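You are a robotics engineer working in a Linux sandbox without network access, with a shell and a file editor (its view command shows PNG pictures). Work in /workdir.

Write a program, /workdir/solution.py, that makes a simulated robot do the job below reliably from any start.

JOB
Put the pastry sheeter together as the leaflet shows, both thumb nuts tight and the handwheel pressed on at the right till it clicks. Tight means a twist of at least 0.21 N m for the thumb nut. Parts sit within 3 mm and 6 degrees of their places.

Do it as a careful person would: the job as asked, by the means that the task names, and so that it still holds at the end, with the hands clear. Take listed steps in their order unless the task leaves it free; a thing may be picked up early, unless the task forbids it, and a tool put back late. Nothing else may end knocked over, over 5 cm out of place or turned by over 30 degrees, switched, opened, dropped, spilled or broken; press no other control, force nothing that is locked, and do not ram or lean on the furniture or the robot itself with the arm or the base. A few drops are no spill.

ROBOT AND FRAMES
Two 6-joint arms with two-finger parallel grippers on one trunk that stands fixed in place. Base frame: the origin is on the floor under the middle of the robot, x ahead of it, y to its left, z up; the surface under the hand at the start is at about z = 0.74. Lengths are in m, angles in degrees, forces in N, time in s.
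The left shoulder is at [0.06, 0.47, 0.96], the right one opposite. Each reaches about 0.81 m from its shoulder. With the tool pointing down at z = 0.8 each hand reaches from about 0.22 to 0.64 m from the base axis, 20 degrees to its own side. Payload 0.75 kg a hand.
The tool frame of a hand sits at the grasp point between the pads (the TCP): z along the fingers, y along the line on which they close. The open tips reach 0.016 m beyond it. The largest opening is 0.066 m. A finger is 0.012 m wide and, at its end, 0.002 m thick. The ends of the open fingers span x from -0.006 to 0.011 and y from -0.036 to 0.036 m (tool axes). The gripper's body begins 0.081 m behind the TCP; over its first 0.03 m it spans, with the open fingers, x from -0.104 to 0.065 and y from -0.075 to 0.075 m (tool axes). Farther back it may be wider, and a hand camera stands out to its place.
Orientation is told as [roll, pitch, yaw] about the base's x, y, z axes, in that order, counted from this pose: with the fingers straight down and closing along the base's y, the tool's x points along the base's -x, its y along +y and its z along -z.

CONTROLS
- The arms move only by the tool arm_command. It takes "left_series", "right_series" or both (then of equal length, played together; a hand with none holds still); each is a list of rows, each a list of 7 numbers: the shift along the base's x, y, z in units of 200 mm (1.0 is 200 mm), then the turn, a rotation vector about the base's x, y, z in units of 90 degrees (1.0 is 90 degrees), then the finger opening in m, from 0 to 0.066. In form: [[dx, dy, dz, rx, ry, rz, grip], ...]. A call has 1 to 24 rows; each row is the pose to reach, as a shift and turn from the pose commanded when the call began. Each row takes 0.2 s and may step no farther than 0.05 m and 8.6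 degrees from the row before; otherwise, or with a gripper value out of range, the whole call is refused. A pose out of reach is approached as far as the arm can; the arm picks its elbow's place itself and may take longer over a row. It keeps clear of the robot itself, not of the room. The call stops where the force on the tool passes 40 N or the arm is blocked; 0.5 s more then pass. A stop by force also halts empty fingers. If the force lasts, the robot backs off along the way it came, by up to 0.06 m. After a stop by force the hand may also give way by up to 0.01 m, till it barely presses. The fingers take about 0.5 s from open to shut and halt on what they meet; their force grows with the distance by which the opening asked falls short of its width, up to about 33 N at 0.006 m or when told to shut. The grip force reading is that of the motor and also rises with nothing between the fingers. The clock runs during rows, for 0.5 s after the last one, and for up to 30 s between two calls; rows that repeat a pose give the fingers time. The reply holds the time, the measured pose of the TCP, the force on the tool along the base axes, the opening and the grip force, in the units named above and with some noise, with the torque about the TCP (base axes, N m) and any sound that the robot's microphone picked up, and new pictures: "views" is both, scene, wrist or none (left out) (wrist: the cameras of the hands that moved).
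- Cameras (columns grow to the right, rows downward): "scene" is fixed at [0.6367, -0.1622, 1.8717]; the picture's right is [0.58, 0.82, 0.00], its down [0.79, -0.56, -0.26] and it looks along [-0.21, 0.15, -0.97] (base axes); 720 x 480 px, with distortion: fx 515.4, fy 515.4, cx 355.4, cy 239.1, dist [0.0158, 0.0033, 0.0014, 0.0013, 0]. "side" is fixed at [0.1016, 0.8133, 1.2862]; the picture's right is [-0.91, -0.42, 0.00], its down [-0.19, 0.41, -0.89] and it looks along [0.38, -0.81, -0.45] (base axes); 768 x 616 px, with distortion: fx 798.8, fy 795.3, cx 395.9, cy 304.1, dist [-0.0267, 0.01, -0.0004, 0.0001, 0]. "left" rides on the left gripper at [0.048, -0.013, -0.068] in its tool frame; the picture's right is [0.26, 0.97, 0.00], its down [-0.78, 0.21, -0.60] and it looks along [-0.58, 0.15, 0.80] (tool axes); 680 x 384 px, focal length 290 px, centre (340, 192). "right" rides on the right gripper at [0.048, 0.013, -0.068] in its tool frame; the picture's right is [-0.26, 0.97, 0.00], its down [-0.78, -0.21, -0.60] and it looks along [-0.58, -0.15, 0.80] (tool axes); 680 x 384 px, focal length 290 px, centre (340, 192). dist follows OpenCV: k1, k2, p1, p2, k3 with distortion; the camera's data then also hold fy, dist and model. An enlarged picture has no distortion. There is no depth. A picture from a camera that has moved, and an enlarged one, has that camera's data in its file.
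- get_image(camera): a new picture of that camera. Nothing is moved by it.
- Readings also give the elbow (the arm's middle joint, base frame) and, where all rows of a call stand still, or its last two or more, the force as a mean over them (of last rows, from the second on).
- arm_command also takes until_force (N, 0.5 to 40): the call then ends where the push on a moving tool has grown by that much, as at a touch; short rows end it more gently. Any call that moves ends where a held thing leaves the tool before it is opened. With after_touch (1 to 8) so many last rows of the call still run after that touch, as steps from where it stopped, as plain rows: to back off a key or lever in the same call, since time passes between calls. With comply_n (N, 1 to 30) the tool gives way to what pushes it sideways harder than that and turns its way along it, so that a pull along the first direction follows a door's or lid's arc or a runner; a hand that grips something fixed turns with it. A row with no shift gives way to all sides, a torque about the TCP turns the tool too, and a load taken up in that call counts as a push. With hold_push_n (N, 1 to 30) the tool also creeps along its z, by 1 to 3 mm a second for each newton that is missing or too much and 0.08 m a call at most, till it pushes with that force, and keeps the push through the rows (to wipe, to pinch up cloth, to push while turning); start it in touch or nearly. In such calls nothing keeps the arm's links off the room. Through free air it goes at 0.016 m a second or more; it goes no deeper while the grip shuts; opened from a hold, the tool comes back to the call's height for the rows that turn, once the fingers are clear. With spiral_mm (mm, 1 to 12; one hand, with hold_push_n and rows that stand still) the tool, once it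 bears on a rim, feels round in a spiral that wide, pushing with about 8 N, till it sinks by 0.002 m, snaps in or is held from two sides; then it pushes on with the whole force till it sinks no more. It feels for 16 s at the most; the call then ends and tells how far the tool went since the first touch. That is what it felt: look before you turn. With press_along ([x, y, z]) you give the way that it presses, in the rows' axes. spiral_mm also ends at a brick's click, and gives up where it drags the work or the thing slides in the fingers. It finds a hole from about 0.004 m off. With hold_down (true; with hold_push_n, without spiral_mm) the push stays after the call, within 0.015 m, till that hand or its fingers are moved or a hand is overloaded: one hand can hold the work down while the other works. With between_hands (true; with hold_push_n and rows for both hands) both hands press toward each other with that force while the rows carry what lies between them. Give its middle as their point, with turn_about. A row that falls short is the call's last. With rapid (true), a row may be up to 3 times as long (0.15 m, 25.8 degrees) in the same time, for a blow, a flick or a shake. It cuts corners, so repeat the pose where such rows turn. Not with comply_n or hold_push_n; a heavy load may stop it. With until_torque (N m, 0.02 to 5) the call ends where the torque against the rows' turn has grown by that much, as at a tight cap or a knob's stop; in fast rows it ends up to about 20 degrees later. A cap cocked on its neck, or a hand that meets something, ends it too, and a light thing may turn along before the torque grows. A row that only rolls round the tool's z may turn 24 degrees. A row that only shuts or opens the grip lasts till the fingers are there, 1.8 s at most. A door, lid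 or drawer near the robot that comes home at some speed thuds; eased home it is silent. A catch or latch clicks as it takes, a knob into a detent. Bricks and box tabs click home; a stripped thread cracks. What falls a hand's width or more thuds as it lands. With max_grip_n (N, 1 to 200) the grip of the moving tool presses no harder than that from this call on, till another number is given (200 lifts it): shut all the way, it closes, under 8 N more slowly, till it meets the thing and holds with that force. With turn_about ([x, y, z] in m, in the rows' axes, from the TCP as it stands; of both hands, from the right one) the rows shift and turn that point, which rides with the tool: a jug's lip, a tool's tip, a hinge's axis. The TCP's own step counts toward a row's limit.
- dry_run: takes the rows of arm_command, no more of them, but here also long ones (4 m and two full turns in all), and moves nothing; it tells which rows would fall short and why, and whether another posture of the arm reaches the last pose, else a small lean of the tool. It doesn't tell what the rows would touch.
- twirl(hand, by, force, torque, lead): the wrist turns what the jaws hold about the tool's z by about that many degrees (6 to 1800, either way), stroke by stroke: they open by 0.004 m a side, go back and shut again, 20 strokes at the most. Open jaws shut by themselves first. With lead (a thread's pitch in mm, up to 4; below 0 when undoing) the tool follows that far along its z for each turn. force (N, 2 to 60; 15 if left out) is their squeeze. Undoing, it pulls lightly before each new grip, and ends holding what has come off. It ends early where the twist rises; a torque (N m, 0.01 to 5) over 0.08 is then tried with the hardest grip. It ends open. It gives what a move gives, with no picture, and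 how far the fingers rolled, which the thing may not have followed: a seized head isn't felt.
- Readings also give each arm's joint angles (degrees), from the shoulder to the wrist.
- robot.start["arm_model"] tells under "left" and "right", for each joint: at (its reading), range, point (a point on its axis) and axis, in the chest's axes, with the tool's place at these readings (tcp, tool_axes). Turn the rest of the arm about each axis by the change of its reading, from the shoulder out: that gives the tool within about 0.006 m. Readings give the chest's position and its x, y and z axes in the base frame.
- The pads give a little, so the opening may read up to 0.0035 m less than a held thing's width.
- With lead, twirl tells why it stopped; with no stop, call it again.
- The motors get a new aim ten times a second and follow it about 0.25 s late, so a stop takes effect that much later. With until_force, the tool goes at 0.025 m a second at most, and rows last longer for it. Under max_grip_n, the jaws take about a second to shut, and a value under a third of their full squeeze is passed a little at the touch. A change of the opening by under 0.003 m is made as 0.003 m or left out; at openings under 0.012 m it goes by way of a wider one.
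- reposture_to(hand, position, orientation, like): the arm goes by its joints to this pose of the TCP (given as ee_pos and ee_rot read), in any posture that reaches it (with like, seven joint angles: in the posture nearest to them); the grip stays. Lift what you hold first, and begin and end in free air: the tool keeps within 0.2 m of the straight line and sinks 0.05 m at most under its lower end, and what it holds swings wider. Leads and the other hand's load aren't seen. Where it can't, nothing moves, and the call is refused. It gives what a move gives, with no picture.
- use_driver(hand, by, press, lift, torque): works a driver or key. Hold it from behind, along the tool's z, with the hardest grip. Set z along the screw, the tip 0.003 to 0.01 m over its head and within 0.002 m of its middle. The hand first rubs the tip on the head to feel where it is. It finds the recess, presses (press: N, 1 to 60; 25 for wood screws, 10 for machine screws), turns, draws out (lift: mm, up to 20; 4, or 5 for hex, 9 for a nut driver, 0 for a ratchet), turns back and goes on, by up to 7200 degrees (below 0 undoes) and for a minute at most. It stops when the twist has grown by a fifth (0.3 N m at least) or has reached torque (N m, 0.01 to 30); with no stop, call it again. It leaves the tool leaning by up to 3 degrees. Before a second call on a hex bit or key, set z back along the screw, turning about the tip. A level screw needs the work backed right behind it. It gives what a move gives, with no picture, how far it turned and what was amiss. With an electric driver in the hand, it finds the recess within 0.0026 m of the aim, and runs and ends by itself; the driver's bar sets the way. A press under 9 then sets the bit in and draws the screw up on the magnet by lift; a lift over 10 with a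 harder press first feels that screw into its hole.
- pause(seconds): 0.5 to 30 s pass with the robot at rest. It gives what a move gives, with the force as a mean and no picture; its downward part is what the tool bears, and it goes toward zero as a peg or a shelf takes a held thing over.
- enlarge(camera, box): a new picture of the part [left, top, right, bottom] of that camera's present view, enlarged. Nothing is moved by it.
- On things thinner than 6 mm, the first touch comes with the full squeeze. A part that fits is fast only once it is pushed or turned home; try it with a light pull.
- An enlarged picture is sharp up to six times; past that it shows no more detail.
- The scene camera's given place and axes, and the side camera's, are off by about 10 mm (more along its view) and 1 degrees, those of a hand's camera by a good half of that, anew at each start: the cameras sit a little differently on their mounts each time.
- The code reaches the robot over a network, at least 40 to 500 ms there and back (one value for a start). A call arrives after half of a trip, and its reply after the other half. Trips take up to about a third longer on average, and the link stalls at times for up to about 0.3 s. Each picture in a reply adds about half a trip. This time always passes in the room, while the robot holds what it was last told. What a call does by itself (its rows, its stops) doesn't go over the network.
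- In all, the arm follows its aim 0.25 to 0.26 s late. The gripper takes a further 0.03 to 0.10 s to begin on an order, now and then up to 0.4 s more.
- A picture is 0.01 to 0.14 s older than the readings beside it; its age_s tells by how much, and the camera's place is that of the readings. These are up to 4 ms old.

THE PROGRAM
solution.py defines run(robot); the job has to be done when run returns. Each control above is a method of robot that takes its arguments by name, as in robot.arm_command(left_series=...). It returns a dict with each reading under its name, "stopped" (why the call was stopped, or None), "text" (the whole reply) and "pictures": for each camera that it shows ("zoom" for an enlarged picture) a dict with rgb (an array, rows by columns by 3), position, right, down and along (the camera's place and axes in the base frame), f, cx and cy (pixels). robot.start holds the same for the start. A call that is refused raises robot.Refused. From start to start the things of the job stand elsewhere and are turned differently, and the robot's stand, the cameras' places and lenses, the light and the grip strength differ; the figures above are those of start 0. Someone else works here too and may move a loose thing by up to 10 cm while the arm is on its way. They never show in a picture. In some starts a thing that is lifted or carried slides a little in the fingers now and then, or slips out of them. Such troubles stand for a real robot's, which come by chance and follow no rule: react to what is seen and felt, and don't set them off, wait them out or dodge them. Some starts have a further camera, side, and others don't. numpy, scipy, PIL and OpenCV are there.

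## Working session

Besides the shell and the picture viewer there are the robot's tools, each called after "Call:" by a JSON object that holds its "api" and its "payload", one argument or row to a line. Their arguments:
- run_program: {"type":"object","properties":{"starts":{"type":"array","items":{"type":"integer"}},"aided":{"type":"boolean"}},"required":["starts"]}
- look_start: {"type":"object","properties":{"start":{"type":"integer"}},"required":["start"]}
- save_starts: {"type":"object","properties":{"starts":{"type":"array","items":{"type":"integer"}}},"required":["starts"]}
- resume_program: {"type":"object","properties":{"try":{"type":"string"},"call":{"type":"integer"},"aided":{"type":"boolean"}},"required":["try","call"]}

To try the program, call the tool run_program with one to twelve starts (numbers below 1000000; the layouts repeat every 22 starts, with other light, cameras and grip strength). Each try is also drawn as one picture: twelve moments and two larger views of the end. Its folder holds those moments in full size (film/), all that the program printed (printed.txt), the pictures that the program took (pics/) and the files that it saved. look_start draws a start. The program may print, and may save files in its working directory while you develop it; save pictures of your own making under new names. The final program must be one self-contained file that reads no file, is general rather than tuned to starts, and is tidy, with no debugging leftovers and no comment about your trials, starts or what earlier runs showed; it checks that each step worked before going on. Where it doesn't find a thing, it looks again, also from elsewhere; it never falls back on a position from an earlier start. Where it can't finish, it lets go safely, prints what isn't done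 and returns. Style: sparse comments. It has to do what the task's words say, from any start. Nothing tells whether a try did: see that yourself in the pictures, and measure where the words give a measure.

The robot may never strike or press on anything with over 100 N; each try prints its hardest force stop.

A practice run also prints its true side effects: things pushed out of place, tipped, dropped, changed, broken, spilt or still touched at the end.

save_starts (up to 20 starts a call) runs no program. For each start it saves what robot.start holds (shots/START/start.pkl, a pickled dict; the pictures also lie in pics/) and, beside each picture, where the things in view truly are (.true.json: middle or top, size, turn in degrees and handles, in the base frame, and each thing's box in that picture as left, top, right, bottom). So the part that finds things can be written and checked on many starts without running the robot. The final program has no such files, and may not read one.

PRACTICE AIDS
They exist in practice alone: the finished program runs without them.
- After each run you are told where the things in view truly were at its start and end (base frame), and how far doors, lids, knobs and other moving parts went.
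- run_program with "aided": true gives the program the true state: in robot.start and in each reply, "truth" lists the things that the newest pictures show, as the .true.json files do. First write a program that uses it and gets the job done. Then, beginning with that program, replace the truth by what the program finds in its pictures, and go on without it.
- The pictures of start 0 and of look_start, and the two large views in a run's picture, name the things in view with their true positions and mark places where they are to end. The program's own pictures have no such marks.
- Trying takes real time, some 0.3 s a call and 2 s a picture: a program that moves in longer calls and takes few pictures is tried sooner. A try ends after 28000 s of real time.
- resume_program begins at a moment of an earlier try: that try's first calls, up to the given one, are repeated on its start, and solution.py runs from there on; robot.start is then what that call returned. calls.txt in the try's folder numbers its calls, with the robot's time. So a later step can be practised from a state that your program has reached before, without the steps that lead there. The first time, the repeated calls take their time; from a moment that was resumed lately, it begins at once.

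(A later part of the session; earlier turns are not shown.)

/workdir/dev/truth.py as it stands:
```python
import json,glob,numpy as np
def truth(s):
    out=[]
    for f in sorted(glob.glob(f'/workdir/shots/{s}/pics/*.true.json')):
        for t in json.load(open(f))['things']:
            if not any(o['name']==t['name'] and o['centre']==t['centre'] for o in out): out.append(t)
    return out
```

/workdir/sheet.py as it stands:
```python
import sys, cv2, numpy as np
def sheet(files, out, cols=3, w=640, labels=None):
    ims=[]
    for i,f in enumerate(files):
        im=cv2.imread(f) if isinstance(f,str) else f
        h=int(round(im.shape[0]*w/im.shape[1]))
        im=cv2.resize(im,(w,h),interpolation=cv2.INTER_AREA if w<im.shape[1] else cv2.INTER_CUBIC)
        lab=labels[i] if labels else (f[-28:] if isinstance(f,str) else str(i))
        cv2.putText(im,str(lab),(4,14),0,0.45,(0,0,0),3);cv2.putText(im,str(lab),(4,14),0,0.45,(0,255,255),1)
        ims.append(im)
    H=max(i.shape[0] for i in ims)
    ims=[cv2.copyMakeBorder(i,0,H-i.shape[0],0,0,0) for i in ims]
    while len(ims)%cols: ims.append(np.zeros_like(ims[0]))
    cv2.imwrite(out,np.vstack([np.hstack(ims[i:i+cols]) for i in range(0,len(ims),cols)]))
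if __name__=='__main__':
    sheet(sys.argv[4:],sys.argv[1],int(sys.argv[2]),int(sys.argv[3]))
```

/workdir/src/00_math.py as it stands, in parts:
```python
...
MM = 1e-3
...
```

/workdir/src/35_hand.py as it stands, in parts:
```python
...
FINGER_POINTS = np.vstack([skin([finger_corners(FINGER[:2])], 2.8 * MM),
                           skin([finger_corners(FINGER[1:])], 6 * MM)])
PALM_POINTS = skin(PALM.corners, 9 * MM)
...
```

```bash
cd /workdir; cat src/70_find.py
```

```text
# ---------------------------------------------------------------- finding things

MAT_TOP = 0.755


def plan_view(shot, view, xs, ys, z):
    """The picture as a map of the level z, with rows along xs, and which of its cells are in view."""
    grid = np.stack(np.broadcast_arrays(xs[:, None], ys[None], z), -1)
    C = apply(inv(shot.T), grid)
    uv = view.project(C).astype(np.float32)
    return cv2.remap(view.rgb, uv, None, cv2.INTER_LINEAR).astype(np.float32), view.contains(uv) & (C[..., 2] > 0)


def find_mat(shot):
    """The world's pose in the frame of shot, whose z is the base's, from the blue of the mat."""
    cell = 5 * MM
    xs, ys = np.arange(-0.1, 1.1, cell), np.arange(-0.9, 0.9, cell)
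    image, seen = plan_view(shot, shot.views[0], xs, ys, MAT_TOP)
    bright = image.min(2)
    white = np.median(image[seen & (bright >= np.percentile(bright[seen], 80))], axis=0)
    r, g, b = ((image + 8) / white).transpose(2, 0, 1)
    blue = (b > 1.3 * r) & (b > 1.08 * g) & (b > 0.25)
    votes = (seen * (blue - 0.6 * (~blue & (b > 0.55)) - 0.1 * ~blue)).astype(np.float32)
    size = tuple(round((high - low) * MM / cell) | 1 for low, high in (MAT_Y, MAT_X))
    best = 0, None
    for angle in np.arange(-60, 61):
        M = cv2.getRotationMatrix2D((len(ys) / 2, len(xs) / 2), angle, 1)
        level = cv2.warpAffine(votes, M, votes.shape[::-1], flags=cv2.WARP_INVERSE_MAP | cv2.INTER_LINEAR)
        _, share, _, (j, i) = cv2.minMaxLoc(cv2.blur(level, size, borderType=cv2.BORDER_CONSTANT))
        if share > best[0]:
            y, x = M @ [j, i, 1] * cell + [ys[0], xs[0]]
            best = share, pose([x, y, MAT_TOP], turn(Z * angle * DEG)) @ at(-np.mean(MAT_X), 0, 0)
    return best[1] if best[0] > 0.1 else None


def locate_scene(shot, others=()):
    """Settles a fixed camera whose pose is off by a little, mostly by a turn about itself."""
    prior = hinged(shot.T, np.zeros(3), stiffness([6 * MM, 6 * MM, 12 * MM], 1.0 * DEG, shot.T[:3, :3]))
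    return search(shot, [shot], [FRAME, MAT], others, prior, 5 * MM, 1500)


def beyond_mat(point):
    """How far a point lies outside the mat, and the way out over that edge."""
    gaps = np.r_[MAT_X[0] * MM - point[0], point[0] - MAT_X[1] * MM, MAT_Y[0] * MM - point[1], point[1] - MAT_Y[1] * MM]
    return gaps.max(), (-X, X, -Y, Y)[gaps.argmax()]


def settle(kind, T):
    """How a part that is level with the mat at T may come to lie: on it, off it or over its edge."""
    centre, corners = apply(T, kind.shape.centre), apply(T, kind.shape.vertices)
    gap, out = beyond_mat(centre)
    feet = (corners[corners[:, 2] < 1.5 * MM] - centre) @ out + gap
    poses = [T] if gap < 7 * MM else []
    if gap > -5 * MM and feet.min() < 0 and feet.max() > 17 * MM:
        tip = np.cross(Z, out) * np.arcsin(-BENCH / feet.max())
        poses.append(moved(T, np.r_[0, 0, 0, tip], (centre - gap * out) * [1, 1, 0]))
    if gap > -3 * MM and feet.min() > -14 * MM or not poses:
        poses.append(moved(T, BENCH * Z))
    return poses


def resting(part, shift, angle, rise=1.0 * MM):
    """What is known of the pose of a part that lies somewhere about here."""
    level = np.abs(part.T[2, :3]).max() > np.cos(3 * DEG) or part.kind.holder is not None
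    rise, lean = (rise, 1.0 * DEG) if level else (4 * MM, 8 * DEG)
    return stiffness([shift, shift, rise], [lean, lean, angle])


def gripped(T, tool, slip, settled=False):
    """What is known of the pose T of a part between the fingers; slip widens the ways it can slide."""
    play = np.array([0.6, 0.4, 0.6, 0.6, 0.6, 0.6]) * (0.33 if settled else 1) * (1 + slip) ** 0.5
    spread = np.hypot(play, [2.5 * min(slip, 4), 0, 2.5 * min(slip, 4), 0, 5 * slip, 0])
    return hinged(T, apply(tool, 0.01 * Z), stiffness(spread[:3] * MM, spread[3:] * DEG, tool[:3, :3]))


def colours(rgb, white):
    """Which pixels could belong to the mat, and which to parts of each colour."""
    r, g, b = np.moveaxis((rgb.astype(np.float32) + 6) / (white + 6), -1, 0)
    warmth, value = np.log(r / b), np.maximum(np.maximum(r, g), b)
    green = g > 1.12 * np.maximum(r, b)
    mat = (warmth < -0.24) & ~green
    grey = ~mat & ~green & (warmth < 0.25)
    return {'mat': mat, 'green': green, 'warm': ~mat & ~green & ~grey, 'steel': grey,
            'black': grey & (value < 0.6), 'glare': grey & (value > 0.7)}


def whiteness(shot):
    """The colour of the bench and the sheeter's pale frame in this shot."""
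    image, seen = plan_view(shot, shot.views[0], np.arange(-0.22, 0.3, 0.005), np.arange(-0.6, 0.6, 0.005), BENCH)
    pixels = image[seen]
    if len(pixels) < 50:
        return np.full(3, 200.0)
    grey = pixels[np.ptp(pixels, axis=1) < 0.22 * pixels.max(1) + 1]
    if len(grey) < 50:
        return np.full(3, 200.0)
    return np.maximum(np.median(grey[grey.min(1) >= np.percentile(grey.min(1), 70)], axis=0), 110)


def silhouette(size, project, bodies):
    mask = np.zeros(size, np.uint8)
    for body in bodies:
        for corners in body.shape.corners:
            uv = np.clip(project(apply(body.T, corners)), -3000, 3000)
            cv2.fillConvexPoly(mask, cv2.convexHull(np.round(uv).astype(np.int32)), 1)
    return mask


def tint(shot, part, others):
    """The share of the part's outline in the shot that has its colour, less that of a rim around it."""
    back = inv(shot.T)
    centre = apply(back, part.centre)
    view = max(shot.views, key=lambda v: v.f * v.contains(v.project(centre)))
    step = max(int(0.5 * MM * view.f / max(centre[2], 0.02)), 1)
    rgb = cv2.blur(view.rgb, (3, 3))[::step, ::step]

    def mask(bodies):
        return silhouette(rgb.shape[:2], lambda P: view.project(apply(back, P)) / step, bodies)

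    front = [b for b in list(others) + shot.covers() if b is not part and norm(b.centre - part.centre) < 0.3
             and apply(back, apply(b.T, b.shape.vertices))[:, 2].min() > 0]
    own, free = mask([part]), mask(front) == 0
    width = 2 * max(int(3 * MM * view.f / max(centre[2], 0.02) / step), 2) + 1
    rim = cv2.dilate(own, np.ones((width, width), np.uint8)) > cv2.dilate(own, np.ones((3, 3), np.uint8))
    inside, around = rgb[(own > 0) & free], rgb[rim & free]
    if min(len(inside), len(around)) < 10:
        return 0.7
    classes = colours(inside, whiteness(shot))
    like = classes[part.kind.colour]
    if part.kind.colour == 'warm' and beyond_mat(part.centre)[0] < 0:
        like = like | classes['glare']
    if part.kind.colour == 'black':
        like = classes['steel'] & ~classes['glare']
    shaded = inside.max(1) < 0.6 * np.percentile(around.max(1), 75)
    share = min((like | shaded).mean(), 3 * like.mean() + (part.kind.colour in ('black', 'steel')))
    if part.kind.colour != 'steel' and like.any():
        usual = np.median(inside[like], axis=0) + 8
        ratio = np.log((around + 8.0) / usual)
        share -= ((np.abs(ratio.mean(1)) < 0.3) & (np.ptp(ratio, axis=1) < 0.14)).mean()
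    return np.clip(1.2 * share, 0, 1)


def guesses(shot, kind, place, radius, count):
    """The count poses for each way of lying, within radius of place, that best match the edges."""
    back, eye = inv(shot.T), shot.T[:3, 3]
    centre = apply(back, place)
    view = max(shot.views, key=lambda v: v.f * v.contains(v.project(centre)))
    one = Shot(shot.T, [view], shot.riders)
    grain = max(1.0 * MM if kind.small else 1.8 * MM, radius / 50)
    k = int(np.clip(np.round(np.log2(grain * view.f / max(centre[2], 0.02))), 0, 4))
    span = int(np.clip(radius * view.f / max(centre[2], 0.02) / 2 ** k, 2, 70))
    maps = np.pad(view.closeness(k), ((0, 0), (span, span), (span, span)), constant_values=0.15)
    windows = np.lib.stride_tricks.sliding_window_view(maps, (2 * span + 1,) * 2, (1, 2))
    chosen = []
    for rest in kind.rests:
        found = []
        for heading in kind.headings(rest, 24 if kind.small else 72):
            T = settle(kind, pose(place * [1, 1, 0]) @ heading)[0]
            P, t = one.visible(view, Body(kind.shape, T), (), 2 ** k * (2.5 if kind.small else 4))
            if len(P) < 12:
                continue
            uv = view.project(apply(back, P))
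            tangent = view.project(apply(back, P + 1e-4 * t)) - uv
            b = np.round(np.arctan2(-tangent[:, 0], tangent[:, 1]) * 8 / np.pi).astype(int) % 8
            u, v = (uv / 2 ** k + 1.5).astype(int).T
            _, top, _, peak = cv2.minMaxLoc(windows[b, v, u].mean(0))
            middle = apply(T, kind.shape.centre)
            ray = shot.T[:3, :3] @ view.rays(view.project(apply(back, middle)) + (np.array(peak) - span) * 2 ** k)
            found.append(((top - 0.2) * len(P) ** 0.3, heading, ray / min(ray[2], -0.05)))
        taken = []
        for rate, heading, ray in sorted(found, key=lambda f: -f[0]):
            if len(taken) < count and all(kind.likeness(heading, other)[1] > 17 * DEG for other in taken):
                taken.append(heading)
                height = apply(heading, kind.shape.centre)[2] - eye[2]
                for T in settle(kind, pose((eye + ray * height) * [1, 1, 0]) @ heading):
                    chosen.append((rate, moved(T, ray * [1, 1, 0] * (apply(T, kind.shape.centre)[2] - eye[2] - height))))
    return [T for rate, T in chosen if rate > 0.55 * max(c[0] for c in chosen)]


def appraise(shot, part, located, others, trust=0.0):
    """The merit of a fitted part, from 0 to 1, and its rank among rival explanations.

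    The colour of a part that is expected there counts at least trust."""
    merit = 0 if clashes(part, others) else located.score * max(tint(shot, part, others), trust)
    usual = 1 if part.T[2, 2] > 0.8 or part.kind.holder is not None else 0.95 if part.kind.small else 0.75
    floating = beyond_mat(part.centre)[0] > 2.5 * MM and apply(part.T, part.shape.vertices)[:, 2].min() > -6 * MM
    return merit, merit * located.count ** 0.15 * usual * (0.88 if floating else 1)


def identify(shot, kind, place, radius, others, trust=0.0):
    """The best explanation of the shot by a part of this kind near place: rank, merit and part."""
    best = 0, 0, None
    for T in guesses(shot, kind, place, radius, 3 if kind.small else 2):
        part = Part(kind, T)
        near = [b for b in others if norm(b.centre - part.centre) < b.shape.radius + 0.2]
        prior = resting(part, 2 * MM, (6 if kind.small else 2.5) * DEG)
        merit, rank = appraise(shot, part, search(part, [shot], [part], near, prior, 0.8 * MM, 600, 1, 4), near, trust)
        if rank > best[0]:
            best = rank, merit, part
    return best


def clashes(part, others):
    points = apply(part.T, part.kind.skin[::3])
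    return any((other.distance(points) < (-3 if other is MAT else -1) * MM).mean() > 0.04 for other in [MAT, *others]
               if other is not part and other is not HOLDERS
               and norm(other.centre - part.centre) < other.shape.radius + part.shape.radius)


def patches(shot, kind, known):
    """Places where the shot shows the kind's colour and nothing known, the likeliest first."""
    cell, level = 2 * MM, 8 * MM
    xs, ys = np.arange(-0.24, 0.28, cell), np.arange(-0.68, 0.68, cell)
    image, seen = plan_view(shot, shot.views[0], xs, ys, level)
    eye = shot.T[:3, 3]

    def project(P):
        P = eye + (P - eye) * (level - eye[2]) / np.minimum(P[:, 2:] - eye[2], -0.01)
        return (P[:, 1::-1] - [ys[0], xs[0]]) / cell

    hidden = cv2.dilate(silhouette(seen.shape, project, known + shot.covers()), np.ones((3, 3), np.uint8))
    hidden[np.ix_(xs > 0.19, (ys > -0.3) & (ys < 0.22))] = 1
    on_mat = cv2.erode(silhouette(seen.shape, project, [MAT]), np.ones((7, 7), np.uint8)) > 0
    classes = colours(image, whiteness(shot))
    like = {'steel': classes['steel'] & on_mat, 'warm': classes['warm'] | classes['glare'] & on_mat}
    like = (like.get(kind.colour, classes[kind.colour]) & seen & (hidden == 0)).astype(np.float32)
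    if kind.small:
        response = cv2.blur(like, (11, 11)) - 1.3 * cv2.blur(like, (35, 35))
    else:
        response = cv2.GaussianBlur(like, (0, 0), 11) - 0.3 * cv2.blur(like, (101, 101))
    response[xs < -0.228] = 0
    while True:
        _, top, _, (j, i) = cv2.minMaxLoc(response)
        if top < 0.15:
            return
        yield np.array([xs[i], ys[j], level]), top
        cv2.circle(response, (j, i), 12 if kind.small else 28, 0, -1)
```

```bash
cd /workdir; cat src/20_vision.py; cat src/00_math.py | sed -n 1,93p
```

```text
# ---------------------------------------------------------------- pictures and edge fitting

class View:
    """One picture as a pinhole image."""

    def __init__(self, picture):
        self.rgb, self.f = picture['rgb'], float(picture['f'])
        self.c = np.array([picture['cx'], picture['cy']], float)
        self.size = np.array(self.rgb.shape[1::-1])
        if picture.get('dist') is not None:
            lens = np.array([[self.f, 0, self.c[0]], [0, picture['fy'], self.c[1]], [0, 0, 1]])
            ideal = np.array([[self.f, 0, self.c[0]], [0, self.f, self.c[1]], [0, 0, 1]])
            self.rgb = cv2.undistort(self.rgb, lens, np.asarray(picture['dist'], float), None, ideal)
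        self.c -= 0.5
        self._levels, self._closeness = [], {}

    def level(self, k):
        if not self._levels:
            lifted = (self.rgb.astype(np.float32) + 12) ** 0.55 * 12
            self._levels = [cv2.GaussianBlur(lifted, (0, 0), 0.7)]
        while len(self._levels) <= k:
            self._levels.append(cv2.pyrDown(self._levels[-1]))
        return self._levels[k]

    def project(self, C):
        return C[..., :2] / np.maximum(C[..., 2:], 1e-4) * self.f + self.c

    def rays(self, uv):
        uv = np.asarray(uv, float)
        return np.concatenate([(uv - self.c) / self.f, np.ones(uv.shape[:-1] + (1,))], -1)

    def contains(self, uv, border=3):
        return ((uv > border) & (uv < self.size - 1 - border)).all(-1)

    def closeness(self, k):
        """For eight directions, how near each pixel of pyramid level k is to such an edge."""
        if k not in self._closeness:
            image = self.level(k)
            gx, gy = (cv2.Sobel(image, cv2.CV_32F, *d, scale=0.125) for d in ((1, 0), (0, 1)))
            xx, yy, xy = (gx * gx).sum(2), (gy * gy).sum(2), (gx * gy).sum(2)
            angle, size = 0.5 * np.arctan2(2 * xy, xx - yy), np.sqrt(xx + yy)
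            dx, dy = ((size * trig(angle) * 50).astype(np.int16) for trig in (np.cos, np.sin))
            floor = max(2.2, 2.8 * np.median(size)) * 50
            edge = cv2.Canny(dx, dy, floor, 1.6 * floor, L2gradient=True) > 0
            maps = []
            for b in range(8):
                along = edge & (np.abs((angle - b * np.pi / 8 + np.pi / 2) % np.pi - np.pi / 2) < 0.33)
                gap = cv2.distanceTransform((~along).astype(np.uint8), cv2.DIST_L2, 3)
                maps.append(np.pad(1 / (1 + (np.minimum(gap, 50) / 1.8) ** 2), 1, constant_values=0.15))
            self._closeness[k] = np.array(maps, np.float32)
        return self._closeness[k]

    def agreement(self, uv, tangent, k):
        """Mean closeness to image edges over the last axis of points with these directions."""
        maps = self.closeness(k)
        b = np.round(np.arctan2(-tangent[..., 0], tangent[..., 1]) * 8 / np.pi).astype(int) % 8
        at = np.clip(uv / 2 ** k + 1.5, 0, np.array(maps.shape[:0:-1]) - 1).astype(int)
        return maps[b, at[..., 1], at[..., 0]].mean(-1)

    def edges_near(self, uv, normal, reach):
        """The strongest edges across each point: offsets in pixels and weights from 0 to 1."""
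        k = int(np.clip(np.ceil(np.log2(max(np.median(reach), 1) / 9)), 0, 4))
        scale = 2.0 ** k
        half = int(np.clip(np.ceil(reach.max() / scale), 3, 16)) + 2
        out = np.arange(-half, half + 1)
        tangent = normal[:, ::-1] * [-1, 1]
        at = (uv[:, None, None] / scale + out[None, :, None, None] * normal[:, None, None]
              + np.array([-2.6, -1.3, 0, 1.3, 2.6])[None, None, :, None] * tangent[:, None, None])
        patch = cv2.remap(self.level(k), at.reshape(len(uv), -1, 2).astype(np.float32), None,
                          cv2.INTER_LINEAR, borderMode=cv2.BORDER_REPLICATE).reshape(len(uv), -1, 5, 3)
        middle = patch.mean(2)
        cross = ((middle[:, 2:] - middle[:, :-2]) ** 2).sum(2) / 4
        lengthwise = ((patch[:, 1:-1, 3:].sum(2) - patch[:, 1:-1, :2].sum(2)) ** 2).sum(2) / 61
        s = np.sqrt(cross)
        a, b, c = s[:, :-2], s[:, 1:-1], s[:, 2:]
        power = np.maximum(cross - 4 * lengthwise - 1.0, 0)[:, 1:-1]
        place = (out[2:-2] + 0.5 * (a - c) / np.minimum(a - 2 * b + c, -1e-6)) * scale
        weight = np.where((b > a) & (b >= c) & (np.abs(place) <= reach[:, None] + scale),
                          power / (power + 9) * (1 + 0.25 * np.log1p(power / 100)) / 1.5, 0)
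        best = np.argsort(-weight, 1)[:, :4]
        return np.take_along_axis(np.clip(place, -1e3, 1e3), best, 1), np.take_along_axis(weight, best, 1)


class Shot:
    """Pictures taken from one camera pose T, with whatever rides along with the camera."""

    def __init__(self, T, views=(), riders=()):
        self.T, self.views, self.riders = T, list(views), list(riders)

    def covers(self):
        return [Body(b.shape, self.T @ b.T, b.name, b.margin) for b in self.riders]

    def visible(self, view, body, others, gap=6.0):
        """Points on the body's edges that this view shows, about gap pixels apart."""
        eye, back = self.T[:3, 3], inv(self.T)
        local = apply(inv(body.T), eye)
        near = max(norm(local - body.shape.centre) - 0.6 * body.shape.radius, 0.06)
        P, t, probe = body.shape.outline(local, body.shape.spacing * view.f / near / gap)
        C = apply(back @ body.T, P)
        uv = view.project(C)
        keep = (C[:, 2] > 0.02) & view.contains(uv)
        for other in self.views:
            if other.f > 1.4 * view.f:
                keep &= ~other.contains(other.project(C), 12)
        t = t @ body.T[:3, :3].T
        P = apply(body.T, P)
        keep &= np.abs((unit(P - eye) * t).sum(1)) < 0.97
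        P, t, probe = P[keep], t[keep], probe[keep]
        keep = ~body.shape.hides(local, probe, -0.06 * MM)
        P, t = P[keep], t[keep]
        for other in list(others) + self.covers():
            if other is not body and len(P):
                keep = ~other.hides(eye, P)
                P, t = P[keep], t[keep]
        return P, t


class Matches:
    """Model points of one view and body with the image edges found beside them."""

    def __init__(self, shot, view, body, P, t, reach):
        self.shot, self.view, self.body = shot, view, body
        self.local = apply(inv(body.T), P)
        back = inv(shot.T)
        C = apply(back, P)
        self.uv = view.project(C)
        tangent = unit(view.project(apply(back, P + 1e-4 * t)) - self.uv)
        self.normal = tangent[:, ::-1] * [1, -1]
        self.pixel = C[:, 2] / view.f
        self.reach = np.maximum(max(reach, 3 * body.shape.rough) / self.pixel, 2.5)
        self.found, self.weight = view.edges_near(self.uv, self.normal, self.reach)

    def residuals(self):
        """World points, offsets to the found edges, and pixels per metre of point motion."""
        P = apply(self.body.T, self.local)
        C = apply(inv(self.shot.T), P)
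        shift = ((self.view.project(C) - self.uv) * self.normal).sum(1)
        g = np.column_stack([self.normal, -(self.normal * C[:, :2]).sum(1) / C[:, 2]])
        return P, self.found - shift[:, None], g @ self.shot.T[:3, :3].T * (self.view.f / C[:, 2:])

    def support(self):
        _, r, _ = self.residuals()
        spread = np.hypot(0.9, self.body.shape.rough / self.pixel)[:, None]
        return (np.minimum(self.weight * 1.7, 1) * np.exp(-0.5 * (r / spread) ** 2)).max(1)


def match(shots, bodies, others, reach, gap=6.0):
    found = []
    for shot in shots:
        for view in shot.views:
            for body in bodies:
                P, t = shot.visible(view, body, others, gap)
                if len(P):
                    found.append(Matches(shot, view, body, P, t, reach))
    return found


class Fit:
    """Quality of a pose: the share of edge points confirmed, their number and the pose's information."""

    def __init__(self, T, matches, information):
        support = np.concatenate([m.support() for m in matches] + [np.zeros(0)])
        self.T, self.count, self.information = T, len(support), information
        self.score, self.evidence = support.sum() / (len(support) + 10), (support - 0.4).sum()


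def fit(free, shots, bodies, others, reach, prior, centre=None, gap=6.0):
    """Moves free, a shot or a body, until the bodies' edges lie on those in the pictures.

    reach is how far off they may be at first; prior ties the pose to centre."""
    centre = free.T.copy() if centre is None else centre
    sign = -1 if isinstance(free, Shot) else 1
    reaches = [reach]
    while reaches[-1] > 0.7 * MM:
        reaches.append(max(reaches[-1] / 2.2, 0.6 * MM))
    matches, H = [], prior
    for reach in reaches:
        matches = match(shots, bodies, others, reach, gap if reach < 2 * MM else 1.6 * gap)
        for tight in (0.55, 0.45, 0.35, 0.3, 0.25):
            H, b = prior.copy(), prior @ offset(centre, free.T)
            for m in matches:
                P, r, g = m.residuals()
                spread = np.maximum(m.reach * tight, 0.8)[:, None]
                w = m.weight * np.exp(-0.5 * (r / spread) ** 2)
                w /= w.sum(1, keepdims=True) + 0.12
                w /= 2 + (0.25 * MM / m.pixel[:, None]) ** 2 + 0.3 * spread ** 2
                J = sign * np.hstack([g, np.cross(P - free.T[:3, 3], g)])
                H += J.T @ (J * w.sum(1)[:, None])
                b += J.T @ (w * r).sum(1)
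            free.T = moved(free.T, 1.2 * np.linalg.solve(H, b))
    return Fit(free.T.copy(), matches, H)


def scatter(information, count):
    """Pose steps spread over what the information allows, the first of them zero."""
    steps = np.random.default_rng(1).normal(size=(count, 6))
    steps[0] = 0
    return steps @ np.linalg.cholesky(np.linalg.inv(information)).T


def search(free, shots, bodies, others, prior, grain, count=2500, finals=4, gap=6.0):
    """Like fit, but first tries many poses that prior allows; grain is their finest detail."""
    centre, steps = free.T.copy(), scatter(prior, count)
    sign = -1 if isinstance(free, Shot) else 1
    seen = []
    for shot in shots:
        for view in shot.views:
            parts = [shot.visible(view, body, others, 1.3 * gap) for body in bodies]
            P, t = (np.vstack([p[i] for p in parts]) for i in (0, 1))
            if len(P) > 8:
                some = np.linspace(0, len(P) - 1, min(len(P), 220)).astype(int)
                seen.append((view, inv(shot.T), P[some], t[some], len(P)))

    def rate(steps, grain):
        R = Rotation.from_rotvec(sign * steps[:, 3:]).as_matrix()
        total = np.zeros(len(steps))
        for view, back, P, t, weight in seen:
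            M = back[:3, :3] @ R
            C = (P - centre[:3, 3]) @ M.transpose(0, 2, 1) \
                + apply(back, centre[:3, 3] + sign * steps[:, :3])[:, None]
            uv = view.project(C)
            k = int(np.clip(np.round(np.log2(grain * view.f / max(np.median(C[0, :, 2]), 0.02) / 2)), 0, 3))
            total += weight * view.agreement(uv, view.project(C[0] + 1e-4 * t @ M[0].T) - uv[0], k)
        return total / max(sum(s[-1] for s in seen), 1) - 0.002 * ((steps @ prior) * steps).sum(1)

    seeds = steps[np.argsort(-rate(steps, 2 * grain))[:3 * finals + 2]]
    for shrink in (0.35, 0.15):
        near = seeds[:, None] + steps[None, :count // 12] * shrink
        rates = rate(near.reshape(-1, 6), grain).reshape(len(seeds), -1)
        seeds = near[np.arange(len(seeds)), rates.argmax(1)]
    fits = []
    for step in [steps[0], *seeds[np.argsort(-rates.max(1))[:finals]]]:
        free.T = moved(centre, step)
        fits.append(fit(free, shots, bodies, others, 1.5 * grain, prior, centre, gap))
    best = max(fits, key=lambda f: f.score if sign < 0 else f.evidence - offset(f.T, centre) @ prior @ offset(f.T, centre))
    free.T = best.T.copy()
    detail = max(view.f / max(norm(shot.T[:3, 3] - free.T[:3, 3]), 0.02) for shot in shots for view in shot.views)
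    return fit_teeth(free, shots, others, prior, centre) if sign > 0 and free.shape.fine and detail > 4000 else best


def fit_teeth(part, shots, others, prior, centre):
    """Refines the pose of a round part by its teeth, however they are turned about its z."""
    def refit(body):
        tied = pose(centre[:3, 3], swing(body.T[:3, 2], centre[:3, 2]) @ body.T[:3, :3])
        return fit(body, shots, [body], [b for b in others if b is not part], 1 * MM, prior, tied, 4)

    spin = np.r_[0, 0, 0, part.T[:3, 2] * DEG]
    prior = np.linalg.inv(np.linalg.inv(prior) + 25 * np.outer(spin, spin))
    body = max((Body(part.shape.fine, moved(part.T, 3 * k * spin)) for k in range(5)), key=lambda b: refit(b).evidence)
    refit(body)
    best = refit(body)
    part.T = best.T = pose(best.T[:3, 3], swing(centre[:3, 2], best.T[:3, 2]) @ centre[:3, :3])
    return best


def camera_pose(picture):
    axes = np.column_stack([picture[k] for k in ('right', 'down', 'along')])
    u, _, vt = np.linalg.svd(axes)
    return pose(picture['position'], u @ vt)


"""Assembles the pastry sheeter.

Every part has a small CAD model whose edges are fitted to the pictures. The world
frame sits on the mat under the middle of the sheeter: x away from the robot, y to
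the left, z up. Lengths are in metres, but shapes are drawn in millimetres.
"""
import functools
import itertools

import cv2
import numpy as np
from scipy.optimize import least_squares
from scipy.spatial import ConvexHull
from scipy.spatial.transform import Rotation

MM = 1e-3
DEG = np.pi / 180
X, Y, Z = np.eye(3)
norm = np.linalg.norm


def unit(v):
    v = np.asarray(v, float)
    return v / np.maximum(norm(v, axis=-1, keepdims=True), 1e-12)


def turn(vector):
    return cv2.Rodrigues(np.asarray(vector, float))[0]


def turn_vector(R):
    return Rotation.from_matrix(R).as_rotvec()


def pose(p=(0, 0, 0), R=None):
    T = np.eye(4)
    T[:3, 3] = p
    if R is not None:
        T[:3, :3] = R
    return T


def inv(T):
    return pose(-T[:3, :3].T @ T[:3, 3], T[:3, :3].T)


def apply(T, points):
    return np.asarray(points) @ T[:3, :3].T + T[:3, 3]


def moved(T, step, about=None):
    """T shifted by step[:3] and turned by step[3:], both in the outer frame's axes."""
    about = T[:3, 3] if about is None else about
    R = turn(step[3:]) if len(step) > 3 else np.eye(3)
    return pose(about + R @ (T[:3, 3] - about) + step[:3], R @ T[:3, :3])


def offset(T, origin):
    """The step that takes origin to T."""
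    return np.r_[T[:3, 3] - origin[:3, 3], turn_vector(T[:3, :3] @ origin[:3, :3].T)]


def across(axis):
    a = unit(np.cross(axis, X if abs(axis[0]) < 0.7 else Y))
    return a, np.cross(axis, a)


def swing(a, b):
    """The shortest turn that takes direction a to direction b."""
    axis = np.cross(a, b)
    angle = np.arctan2(norm(axis), a @ b)
    return turn((unit(axis) if norm(axis) > 1e-9 else across(unit(a))[0]) * angle)


def stiffness(shift, angle, axes=None):
    """Information matrix of a pose known to these spreads along the given axes."""
    spread = np.r_[np.broadcast_to(shift, 3), np.broadcast_to(angle, 3)]
    B = np.kron(np.eye(2), np.eye(3) if axes is None else axes)
    return B @ np.diag(spread ** -2.0) @ B.T


def lever(T, point):
    """Maps a step of the pose T to the same step taken about point."""
    A = np.eye(6)
    A[:3, 3:] = np.cross(np.eye(3), point - T[:3, 3]).T
    return A


def hinged(T, point, information):
    """The information about the pose T, given that about its steps taken about point."""
    return lever(T, point).T @ information @ lever(T, point)
```

```bash
cd /workdir; cat dev/t_near.py dev/core.py dev/x_go.py dev/x_res.py dev/mk.sh src/05_dbg.py; cat src/10_shape.py | sed -n 95,165p
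```

```text
from core import *
run,ck,call=sys.argv[1],int(sys.argv[2]),int(sys.argv[3])
job=job_at(run,ck)
t=[t for t in loadall(f'/workdir/runs/{run}/torques.pkl') if t['call']<=call][-1]; arm=job.arms[t['side']=='right']
T=arm.model.tool(t['q']); H=hand_points(float(sys.argv[4])*MM); print(tell(T), t['w'], (t['q']-t['aim'])/DEG)
for b in job.bodies()+[MAT]:
    d=b.distance(apply(T,H))
    if d.min()<0.02: print(b.name,tell(b.T),round(d.min()/MM,1),H[d.argmin()]/MM, apply(T,H[d.argmin()])/MM)
import glob,sys,pickle,time,json
sys.path.insert(0,'/workdir'); sys.path.insert(0,'/workdir/dev')
for _f in sorted(glob.glob('/workdir/src/*.py')):
    exec(compile(open(_f).read(),_f,'exec'))
from sheet import sheet
np.set_printoptions(suppress=True,precision=2,linewidth=170)
def load(run,name='log.pkl'): return pickle.load(open(f'/workdir/runs/{run}/{name}','rb'))
def draw(shot,view,bodies,others=(),up=1,gap=3,gamma=0.8,crop=None,reach=0.6*MM):
    im=(255*(view.rgb[...,::-1]/255.)**gamma).astype(np.uint8)
    im=cv2.resize(im,None,fx=up,fy=up,interpolation=cv2.INTER_CUBIC)
    one=Shot(shot.T,[view],shot.riders); allp=[]
    for b in bodies:
        P,t=one.visible(view,b,others,gap)
        if not len(P): continue
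        m=Matches(one,view,b,P,t,reach); s=m.support(); allp.append(m.uv)
        for (u,v),q in zip((m.uv+0.5)*up-0.5,s):
            cv2.circle(im,(int(round(u*16)),int(round(v*16))),int(8*up**.5),(0,255,0) if q>0.4 else (255,0,255),-1,cv2.LINE_AA,4)
    if crop is not None and allp:
        p=np.vstack(allp)*up; lo=np.maximum(p.min(0)-crop,0).astype(int); hi=(p.max(0)+crop).astype(int)
        im=im[lo[1]:hi[1],lo[0]:hi[0]]
    return im
from truth import truth
def start(s): return pickle.load(open(f'/workdir/shots/{s}/start.pkl','rb'))
def true_world(things):
    g=[t for t in things if t['name']=='finger guard'][0]; R=turn(Z*(g['yaw']+90)*DEG)
    return pose(np.r_[g['centre'][:2],0.755]+R@X*0.170,R)
_K={}
def kinds():
    if not _K: _K.update(make_kinds())
    return _K
def unpack(e):
    name,T,margin,corners=e
    if corners is not None:
        s=Shape()
        for c in corners: s.solid(c/MM)
        return Body(s.done(),T,name,margin)
    if name in kinds(): return Part(kinds()[name],T)
    return {'frame':FRAME,'mat':MAT,'holders':HOLDERS,'leaflet':LEAFLET}[name]
def kept(run,n):
    d=pickle.load(open(sorted(glob.glob(f'/workdir/runs/{run}*/keep/{n:03d}.pkl'),key=len)[0],'rb'))
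    vs=[View(dict(rgb=cv2.imdecode(j,1)[...,::-1].copy(),f=f,cx=c[0]+.5,cy=c[1]+.5)) for j,f,c in d['views']]
    return Shot(d['T'],vs,[unpack(e) for e in d['riders']]),[unpack(e) for e in d['bodies']],[unpack(e) for e in d['others']]
def loadall(p):
    out=[]
    with open(p,'rb') as f:
        while True:
            try: out.append(pickle.load(f))
            except EOFError: return out
exec(open('/workdir/dev/harness.py').read())
class NoRobot: Refused=KeyError
def job_at(run,call): return restore(NoRobot(),run,call)
PATIENCE = 4
run = harness(run)
PATIENCE = 4
@harness
def run(robot):
    job = restore(robot, RUN, CALL)
    try:
        for i in WHICH:
            if not job.seats[i].done: job.fill(job.seats[i])
    except Halt: checkpoint(job); return
    except Trouble as t: print('Giving up', t)
    job.stand_back()
#!/bin/bash
# mk.sh extra files... -> solution.py (dev build)
cd /workdir; (echo 'import os; os.environ.setdefault("OPENBLAS_NUM_THREADS","1")'; cat src/*.py dev/harness.py "$@") > solution.py; python3 -m py_compile solution.py
import pickle, time, os #DBG
np.set_printoptions(suppress=True, precision=2, linewidth=170) #DBG
UNITS = np.repeat([MM, DEG], 3) #DBG
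DEV = {'on': False, 'n': 0, 't0': time.time(), 'robot': None} #DBG
def log(*a): #DBG
    if DEV['on']: #DBG
        with open('log.txt', 'a') as f: print(f"[{time.time()-DEV['t0']:4.0f} c{getattr(DEV['robot'],'calls',0)} k{DEV['n']}]", *a, file=f) #DBG
    elif DEV.get('echo'): print(*a) #DBG
def keep(tag, shot, bodies, others=()): #DBG
    if not DEV['on']: return #DBG
    os.makedirs('keep', exist_ok=True); DEV['n'] += 1 #DBG
    def pack(b): return (b.kind.name if hasattr(b, 'kind') else b.name, b.T.copy(), b.margin, b.shape.corners if b.name in ('fingers', 'load', 'palm', 'forearm') else None) #DBG
    views = [(cv2.imencode('.jpg', v.rgb[..., ::-1], [1, 97, cv2.IMWRITE_JPEG_SAMPLING_FACTOR, cv2.IMWRITE_JPEG_SAMPLING_FACTOR_444])[1], v.f, v.c) for v in shot.views] #DBG
    pickle.dump(dict(tag=tag, T=shot.T.copy(), views=views, riders=[pack(b) for b in shot.riders], bodies=[pack(b) for b in bodies], others=[pack(b) for b in others]), open(f"keep/{DEV['n']:03d}.pkl", 'wb')) #DBG
def tell(T): return f"p={(T[:3,3]/MM).round(1)} r={(turn_vector(T[:3,:3])/DEG).round(1)}" #DBG
def checkpoint(job): #DBG
    if DEV['on']: save_state(job) #DBG
def moves(arm, before, path, aims, ways, free): #DBG
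    if not DEV['on']: return #DBG
    with open('moves.pkl', 'ab') as f: pickle.dump(dict(call=DEV['robot'].calls, side=arm.side, before=before, path=path, aims=aims, ways=ways, free=free, q=arm.q, sag=arm.sag.copy(), band=arm.band.copy(), load=arm.load and arm.load.name, force=arm.reply[arm.side + '_contact_force'], miss=offset(arm.model.tool(arm.q), arm.model.tool(path[-1]))), f) #DBG
STOP_AT = () #DBG
class Halt(Exception): pass #DBG
def torques(arm): #DBG
    if not DEV['on'] or arm.reply['stopped']: return #DBG
    w = np.r_[arm.reply[arm.side + '_contact_force'], arm.reply[arm.side + '_moment']] #DBG
    load, arm.load = arm.load, None; own = arm.play(arm.q)[0] - arm.sag; arm.load = load #DBG
    with open('torques.pkl', 'ab') as f: pickle.dump(dict(call=DEV['robot'].calls, side=arm.side, aim=arm.aim, q=arm.q, own=own, tau=arm.chain.jacobian(arm.q)[1].T @ w, w=w, load=load and load.name), f) #DBG
        inside = sum(self.distance(P + 0.15 * MM * (np.cos(t) * a + np.sin(t) * b)) < 0
                     for t in (np.arange(16) + 0.5) * np.pi / 8)
        return (inside != 8) & (inside < 15)

    def distance(self, P):
        """Signed distance of points from the shape, a little short near its corners."""
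        best = np.full(len(P), 1.0)
        for planes in self.planes:
            best = np.minimum(best, (P @ planes[:, :3].T + planes[:, 3]).max(1))
        return best

    def hides(self, eye, P, margin):
        """Which points the shape, grown by margin, covers as seen from eye."""
        hidden = np.zeros(len(P), bool)
        rays = P - eye
        length = norm(rays, axis=1)
        centres, radii = (self.low + self.high) / 2 - eye, norm(self.high - self.low, axis=1) / 2
        ahead = (rays / length[:, None]) @ centres.T
        miss = (centres ** 2).sum(1) - ahead ** 2
        point, solid = np.nonzero((miss < (radii + 2 * abs(margin)) ** 2)
                                  & (ahead - radii < length[:, None]))
        if len(point):
            faces = self.faces[solid]
            slope = np.einsum('nkj,nj->nk', faces[..., :3], rays[point])
            slope[np.abs(slope) < 1e-12] = 1e-12
            t = -(faces[..., :3] @ eye + faces[..., 3] - margin) / slope
            enter = np.where(slope < 0, t, 0).max(1)
            leave = np.where(slope > 0, t, 1).min(1)
            hidden[point[(enter < leave) & (enter < 1 - 2.5 * max(margin, 0) / length[point])]] = True
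        return hidden

    def outline(self, eye, share=1.0):
        """Edge points as they appear from eye: place, direction, and a point to test for cover."""
        e = self.edges[self.rank < min(share, 1)]
        sharp = e[e[:, 13] == 0]
        P, t, n1, n2, r = sharp[:, :3], sharp[:, 3:6], sharp[:, 6:9], sharp[:, 9:12], sharp[:, 12:13]
        sight = unit(eye - P)
        f1, f2 = (n1 * sight).sum(1), (n2 * sight).sum(1)
        ridge = (n1 + n2) / (1 + (n1 * n2).sum(1))[:, None]
        side = unit(np.cross(t, sight))
        side *= np.sign((side * ridge).sum(1))[:, None]
        seen = P + r * (np.where((f1 * f2 < 0)[:, None], side, unit(ridge)) - ridge)
        front = np.maximum(f1, f2) > 0
        rings, barrels = e[e[:, 13] == 1], e[e[:, 13] == 2]
        side, r = np.cross(barrels[:, 3:6], eye - barrels[:, :3]), barrels[:, 12:13]
        sine = r / np.maximum(norm(side, axis=1, keepdims=True), r)
        chord = barrels[:, :3] + r * sine * np.cross(unit(side), barrels[:, 3:6])
        side = r * np.sqrt(1 - sine ** 2) * unit(side)
        rest = [rings[:, :3], chord + side, chord - side]
        return (np.vstack([seen[front]] + rest),
                np.vstack([t[front], rings[:, 3:6], barrels[:, 3:6], barrels[:, 3:6]]),
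                np.vstack([P[front]] + rest))


class Body:
    def __init__(self, shape, T, name='', margin=0.7 * MM):
        self.shape, self.T, self.name, self.margin = shape, T, name, margin
        self.relief = None

    @property
    def centre(self):
        return apply(self.T, self.shape.centre)

    def hides(self, eye, P, margin=None):
        back = inv(self.T)
        return self.shape.hides(apply(back, eye), apply(back, P), self.margin if margin is None else margin)

    def distance(self, P):
        return self.shape.distance(apply(inv(self.T), P))
```

```bash
cd /workdir; grep -n "lower bearing" runs/031_start50/log.txt | head -30 | cut -c1-200; ls runs/031_start50 | head -30; cat dev/harness.py
```

```text
28:[ 247 c68 k28]  examine scene [-158. -318.    8.] [('lower bearing', 0.28), ('thumb nut', 0.74)] p=[-158.3 -316.8   -0. ] r=[ 0.6 -0.2 -5.7]
29:[ 252 c69 k29]  examine scene [-196. -426.    8.] [('lower bearing', 0.22), ('thumb nut', 0.77)] p=[-195.9 -423.8   -0. ] r=[ 0.3  0.4 -3.7]
30:[ 256 c70 k30]  examine scene [-212.  220.    8.] [('lower bearing', 0.67)] p=[-207.8  220.    -0.2] r=[ 0.2 -0.1  5.4]
31:[ 260 c71 k31]  examine scene [-208.  292.    8.] [('lower bearing', 0.75)] p=[-205.8  293.1   -0.1] r=[ 0.2 -0.3 86.5]
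57:[ 386 c101 k45] == left lower bearing
58:[ 395 c101 k45]  plan left lower bearing: left g215 w34 cost 11.0 via 1 [0.2, 0.0, 0.2, 2.8] tilt [15, 15] open 47 rel 0 p=[-150.  125.    0.] r=[ -0.  -0. -90.]
59:[ 425 c107 k45]  recheck lower bearing 0.77 0.77 n 443 p=[-207.1  293.    -1.3] r=[ 0.5  0.4 86.3] by [-1.08 -0.09 -1.15]
64:[ 451 c114 k47]  plan left lower bearing: left g240 w34 cost 10.2 via 1 [0.0, 0.2, 2.8] tilt [15] open 47 rel 0 p=[-150.  125.    0.] r=[ -0.  -0. -90.]
68:[ 477 c123 k48] == left lower bearing
69:[ 478 c123 k48]  plan left lower bearing: left g24 w21 cost 3.1 via 0 [0.2, 2.8] tilt [0, 0] open 34 rel 9 
70:[ 486 c127 k48]  recheck lower bearing 0.72 0.72 n 475 p=[-208.   220.4   -1.3] r=[-0.2  0.5  5.3] by [-0.02  0.46 -1.07]
75:[ 498 c133 k50]  plan left lower bearing: left g240 w21 cost 2.8 via 0 [2.8] tilt [0] open 34 rel 9 
86:[ 550 c146 k52] TROUBLE the left lower bearing sticks on the way in
88:[ 550 c146 k52] == left lower bearing
90:[ 554 c149 k53]  plan left lower bearing: left g240 w21 cost 6.7 via 0 [6.7] tilt [1] open 34 rel 9 
99:[ 597 c160 k55] TROUBLE the left lower bearing sticks on the way in
101:[ 597 c160 k55] == left lower bearing
103:[ 618 c163 k56]  plan left lower bearing: left g240 w21 cost 10.5 via 0 [10.5] tilt [2] open 34 rel 9 
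112:[ 670 c174 k58] TROUBLE the left lower bearing sticks on the way in
114:[ 670 c174 k58] == left lower bearing
116:[ 681 c177 k59]  plan left lower bearing: left g240 w21 cost 13.1 via 1 [0.2, 0.4, 5.5] tilt [2] open 34 rel 0 p=[-30. 145.   0.] r=[ -0.  -0. -90.]
120:[ 723 c188 k60] == left lower bearing
121:[ 724 c188 k60]  plan left lower bearing: left g28 w21 cost 5.9 via 0 [0.4, 5.5] tilt [30, 30] open 34 rel 18 
122:[ 732 c192 k60]  recheck lower bearing 0.75 0.75 n 593 p=[-28.4 144.6  -0.5] r=[ -0.2   0.2 -89.9] by [ 0.03 -0.31 -0.54]
127:[ 743 c198 k62]  plan left lower bearing: left g240 w21 cost 5.4 via 0 [5.4] tilt [30] open 34 rel 18 
134:[ 779 c210 k65]  inspect left lower bearing 0.74 n 99 [ 0.17  0.06  1.39 -0.09 -0.1  -0.35] sd [0.96 0.11 1.78 0.25 1.97 0.45]
136:[ 787 c214 k67]  inspect left lower bearing 0.78 n 659 [ 0.07  0.1  -0.17  0.12 -0.04 -0.44] sd [0.06 0.07 0.06 0.15 0.15 0.14]
138:[ 787 c214 k68] == right lower bearing
139:[ 788 c214 k68]  plan right lower bearing: right g28 w21 cost 3.1 via 0 [1.4, 1.6] tilt [30, 30] open 34 rel 2 
140:[ 802 c220 k68]  recheck lower bearing 0.82 0.82 n 560 p=[-147.8  125.1    0.8] r=[ -0.5  -0.1 -89.6] by [-0.18  1.13  0.77]
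calls.txt
ck_101.pkl
ck_123.pkl
ck_146.pkl
ck_160.pkl
ck_174.pkl
ck_188.pkl
ck_214.pkl
ck_241.pkl
ck_264.pkl
ck_288.pkl
ck_320.pkl
ck_348.pkl
ck_370.pkl
ck_401.pkl
ck_425.pkl
ck_467.pkl
ck_490.pkl
ck_516.pkl
ck_548.pkl
ck_611.pkl
ck_636.pkl
ck_690.pkl
ck_71.pkl
ck_711.pkl
ck_730.pkl
film
film.png
keep
log.txt
import traceback
class Rec:
    def __init__(self, robot):
        self.__dict__.update(r=robot, start=robot.start, Refused=robot.Refused, calls=0, last=robot.start)
    def __getattr__(self, name):
        f = getattr(self.r, name)
        def call(**k):
            self.calls += 1
            out = f(**k)
            if 'time' in out and 'left_ee_pos' in out: self.last = out
            if 'heard' in out.get('text', '') or out.get('stopped'):
                log('   !', name, out.get('stopped'), [l for l in out.get('text', '').split('\n') if 'heard' in l])
            return out
        return call
def harness(body):
    def run(robot):
        cv2.setNumThreads(1)
        robot = Rec(robot); DEV.update(on=True, robot=robot)
        try: body(robot)
        except Exception:
            log(traceback.format_exc()); print(traceback.format_exc()[-500:])
        import resource; log('END cpu', round(time.process_time()), 'rss', resource.getrusage(0).ru_maxrss>>10)
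    return run
ARM_STATE = ('q', 'aim', 'grip', 'sag', 'band', 'unsure', 'fix', 'width', 'opening')
def slim(start):
    s = {k: v for k, v in start.items() if k != 'pictures'}
    s['pictures'] = {n: {k: v for k, v in p.items() if k != 'rgb'} for n, p in start['pictures'].items()}
    return s
def save_state(job):
    r = DEV['robot']
    d = dict(start=slim(r.start), scene=job.scene, calls=r.calls, done=[s.done for s in job.seats],
             parts=[(p.name, p.T, job.seats.index(p.seat) if p.seat else None) for p in job.parts],
             arms=[dict({k: getattr(a, k) for k in ARM_STATE}, adrift=a.adrift, base0=a.model.base0, x=a.model.x, cov=a.model.covariance,
                        sightings=a.model.sightings, load=a.load and (a.load.name, a.load.T)) for a in job.arms])
    pickle.dump(d, open(f'ck_{r.calls}.pkl', 'wb')); log('checkpoint', r.calls)
def restore(robot, run, call):
    import glob
    d = pickle.load(open(sorted(glob.glob(f'/workdir/runs/{run}*/ck_{call}.pkl'), key=len)[0], 'rb'))
    robot.start, robot.calls = d['start'], d['calls']
    for side in ('left', 'right'): robot.start['pictures'][side]['rgb'] = np.zeros((384, 680, 3), np.uint8)
    robot.start['pictures']['scene']['rgb'] = np.zeros((480, 720, 3), np.uint8)
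    job = Job(robot); job.scene = d['scene']; job.arms = []
    for name, T, seat in d['parts']:
        p = Part(job.kinds[name], T); p.seat = None if seat is None else job.seats[seat]; job.parts.append(p)
    for i, s in enumerate(job.seats): s.done = d['done'][i] if 'done' in d else any(p.seat is s for p in job.parts)
    for side, s in zip(('left', 'right'), d['arms']):
        a = Arm(robot, side, s['base0']); job.arms.append(a)
        for k in ARM_STATE: setattr(a, k, s[k])
        a.model._use(s['x']); a.model.covariance, a.model.sightings = s['cov'], s['sightings']
        a.adrift = s.get('adrift', False); job.trunk = Body(TRUNK, a.model.base, 'trunk')
        a.load = s['load'] and Part(job.kinds[s['load'][0]], s['load'][1])
    return job
```

```bash
cd /workdir; sed -n 76,86p runs/031_start50/log.txt | cut -c1-190; cd dev; python3 t_near.py 031_start50 123 144 20; cat > /tmp/t1.py <<'E'
from core import *
P=PALM_POINTS/MM
f=P[(P[:,2]>-78)&(abs(P[:,1])<12)]
print(f.round(1))
E
cp /tmp/t1.py t1.py; python3 t1.py
```

```text
[ 511 c137 k50]   sight left wrong 0.9 score 0.76 n 1159 [-0.91  0.19  0.76 -0.   -0.13  0.13]
[ 512 c137 k51]  feel 0.81 n 768 slip 1 [-0.   -0.01 -0.02  0.01  0.13  0.01] sd [0.06 0.04 0.09 0.1  0.11 0.08]
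[ 515 c138 k52]   above [  1.06   0.54 101.19  -0.09  -0.03  -0.04]
[ 516 c139 k52]   above [ -1.19  -0.72 100.98  -0.09   0.07  -0.14]
[ 517 c140 k52]   above [  0.44   0.43 100.98   0.02  -0.02  -0.04]
[ 520 c141 k52]   peck  [-0.51 -0.12 87.28  0.12 -0.03 -0.06]
[ 528 c142 k52]   down  0 [ 0.51 -0.51 17.49 -0.14 -0.19 -0.12]
[ 533 c143 k52]   down  5 [ 0.79 -0.61 17.51 -0.23 -0.39  0.09]
[ 538 c144 k52]   down  12 [ 0.9  -0.74 17.56 -0.62 -0.6   0.2 ]
[ 544 c145 k52]   down  20 [ 0.96 -0.8  17.68 -0.81 -0.71  0.3 ]
[ 550 c146 k52] TROUBLE the left lower bearing sticks on the way in
p=[-7.9 84.6 81.8] r=[179.6   0.1   0.9] [-1.2   1.2  30.    1.46  1.59  0.2 ] [-0.02 -1.74 -0.16 -0.18  1.53  0.37]
frame p=[0. 0. 0.] r=[0. 0. 0.] 2.5 [ -2.2 -10.   16. ] [-9.96 94.43 65.66]
[[-21.  -11.7 -76.2]
 [-21.    0.  -76.2]
 [-21.    5.8 -76.2]
 [  2.3   8.4 -74. ]
 [  0.8   2.8 -74. ]
 [ -2.3  -8.4 -74. ]
 [  5.4   8.4 -74. ]
 [  5.4   2.8 -74. ]
 [  5.4  -8.4 -74. ]
 [ 14.8   8.4 -74. ]
 [ 14.8   2.8 -74. ]
 [ 14.8  -8.4 -74. ]
 [ -5.4  -8.4 -74. ]
 [ -5.4  -2.8 -74. ]
 [ -5.4   8.4 -74. ]
 [ 22.2  11.7 -76.8]
 [ 22.2   0.  -76.8]
 [ 22.2  -5.8 -76.8]
 [ 39.6  10.  -75.2]
 [ 36.8   5.  -76.6]
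 [ 42.4  10.  -73.8]
 [ 39.6   0.  -75.2]
 [ 42.4   0.  -73.8]
 [ 39.6  -5.  -75.2]
 [ 42.4  -5.  -73.8]
 [ 52.3   8.3 -75. ]
 [ 53.8   2.8 -76.3]
 [ 55.2  -2.8 -77.7]
 [ 55.2   8.3 -77.7]
 [ 53.8  -8.3 -76.3]]
```

```bash
cd /workdir/dev; cat t_plan.py; nproc; cat > t1.py <<'E'
from core import *
print(len(FINGER_POINTS),len(PALM_POINTS))
E
python3 t1.py
```

```text
from core import *
K=kinds()
class Stub:
    def __init__(s,st): s.start=st
def world(s):
    st=start(s); tr=truth(s); W=true_world(tr); w=Workplace.__new__(Workplace)
    w.kinds=K; w.seats=make_seats(K); w.parts=[]; w.reserved=[]; w.trunk=Body(TRUNK,inv(W),'trunk'); w.arms=[Arm(Stub(st),side,inv(W)) for side in('left','right')]
    for t in tr:
        k=K[t['name']]; c=apply(inv(W),t['centre']); yaw=(t['yaw']-90)*DEG-turn_vector(W[:3,:3])[2]
        if k.holder is not None: T=k.holder
        else:
            h=t['foot_top_z'][1]-t['foot_top_z'][0]; r=0
            if t['tilt']>150: r=2
            elif t['tilt']>40: r=1 if (h<0.023 or 'nut' in k.name) else 2
            T=pose(c*[1,1,0],turn(Z*yaw))@k.rests[r]
            T=min(settle(k,T),key=lambda T:abs(apply(T,k.shape.centre)[2]-c[2]))
        w.parts.append(Part(k,T))
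    return w
if __name__=='__main__':
  for s in map(int,sys.argv[1:]):
    w=world(s); out=[]; t0=time.time()
    for seat in w.seats:
        loose=[p for p in w.parts if p.kind is seat.kind and not p.seat]; part=max(loose,key=lambda p:p.centre[1]); txt=''
        try:
            for i in range(4):
                m=plan(w,part,seat)
                for _ in range(5):
                    w.reserved=[]
                    if m and m.cost<=3*REGRASP: break
                    o,mv=make_room(w,part,seat,m.cost if m else np.inf); w.reserved=[]
                    if not o: break
                    txt+=f'[{o.name[:3]} {(o.T[:2,3]/MM).round()}->{(mv.end.T[:2,3]/MM).round()}]'; o.T=mv.end.T; m=plan(w,part,seat)
                if not m: raise Trouble()
                part.T=m.end.T
                if i==0: c=m.cost
                txt+=m.arm.side[0].upper()
                if m.end.seat: break
            txt+=f'{c:.0f}/{np.degrees(np.arccos(-(m.end.T@m.grasp.T)[2,2])):.0f}'
            if 'pan' in seat.label or 'table' in seat.label: txt+=f'w{m.grasp.width/MM:.0f}k{np.degrees(np.arccos(min(m.end.T[2,2],1))):.0f}'
            if 'nut' in seat.label: a,t=widest_stroke(w,part,seat); txt+=f's{len(t)}'
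            if 'wheel' in seat.label: a,T=pressing_pose(w,part); txt+=f'r{m.end.release/MM:.0f}p{a.side[0]}{np.degrees(np.arccos(T[1,2])):.0f}'
        except Trouble as e: txt+='FAIL'
        part.T=seat.T; part.seat=seat; out.append(txt)
    print(s,' '.join(out),f'{time.time()-t0:.0f}s',flush=True)
2
883 1017
```

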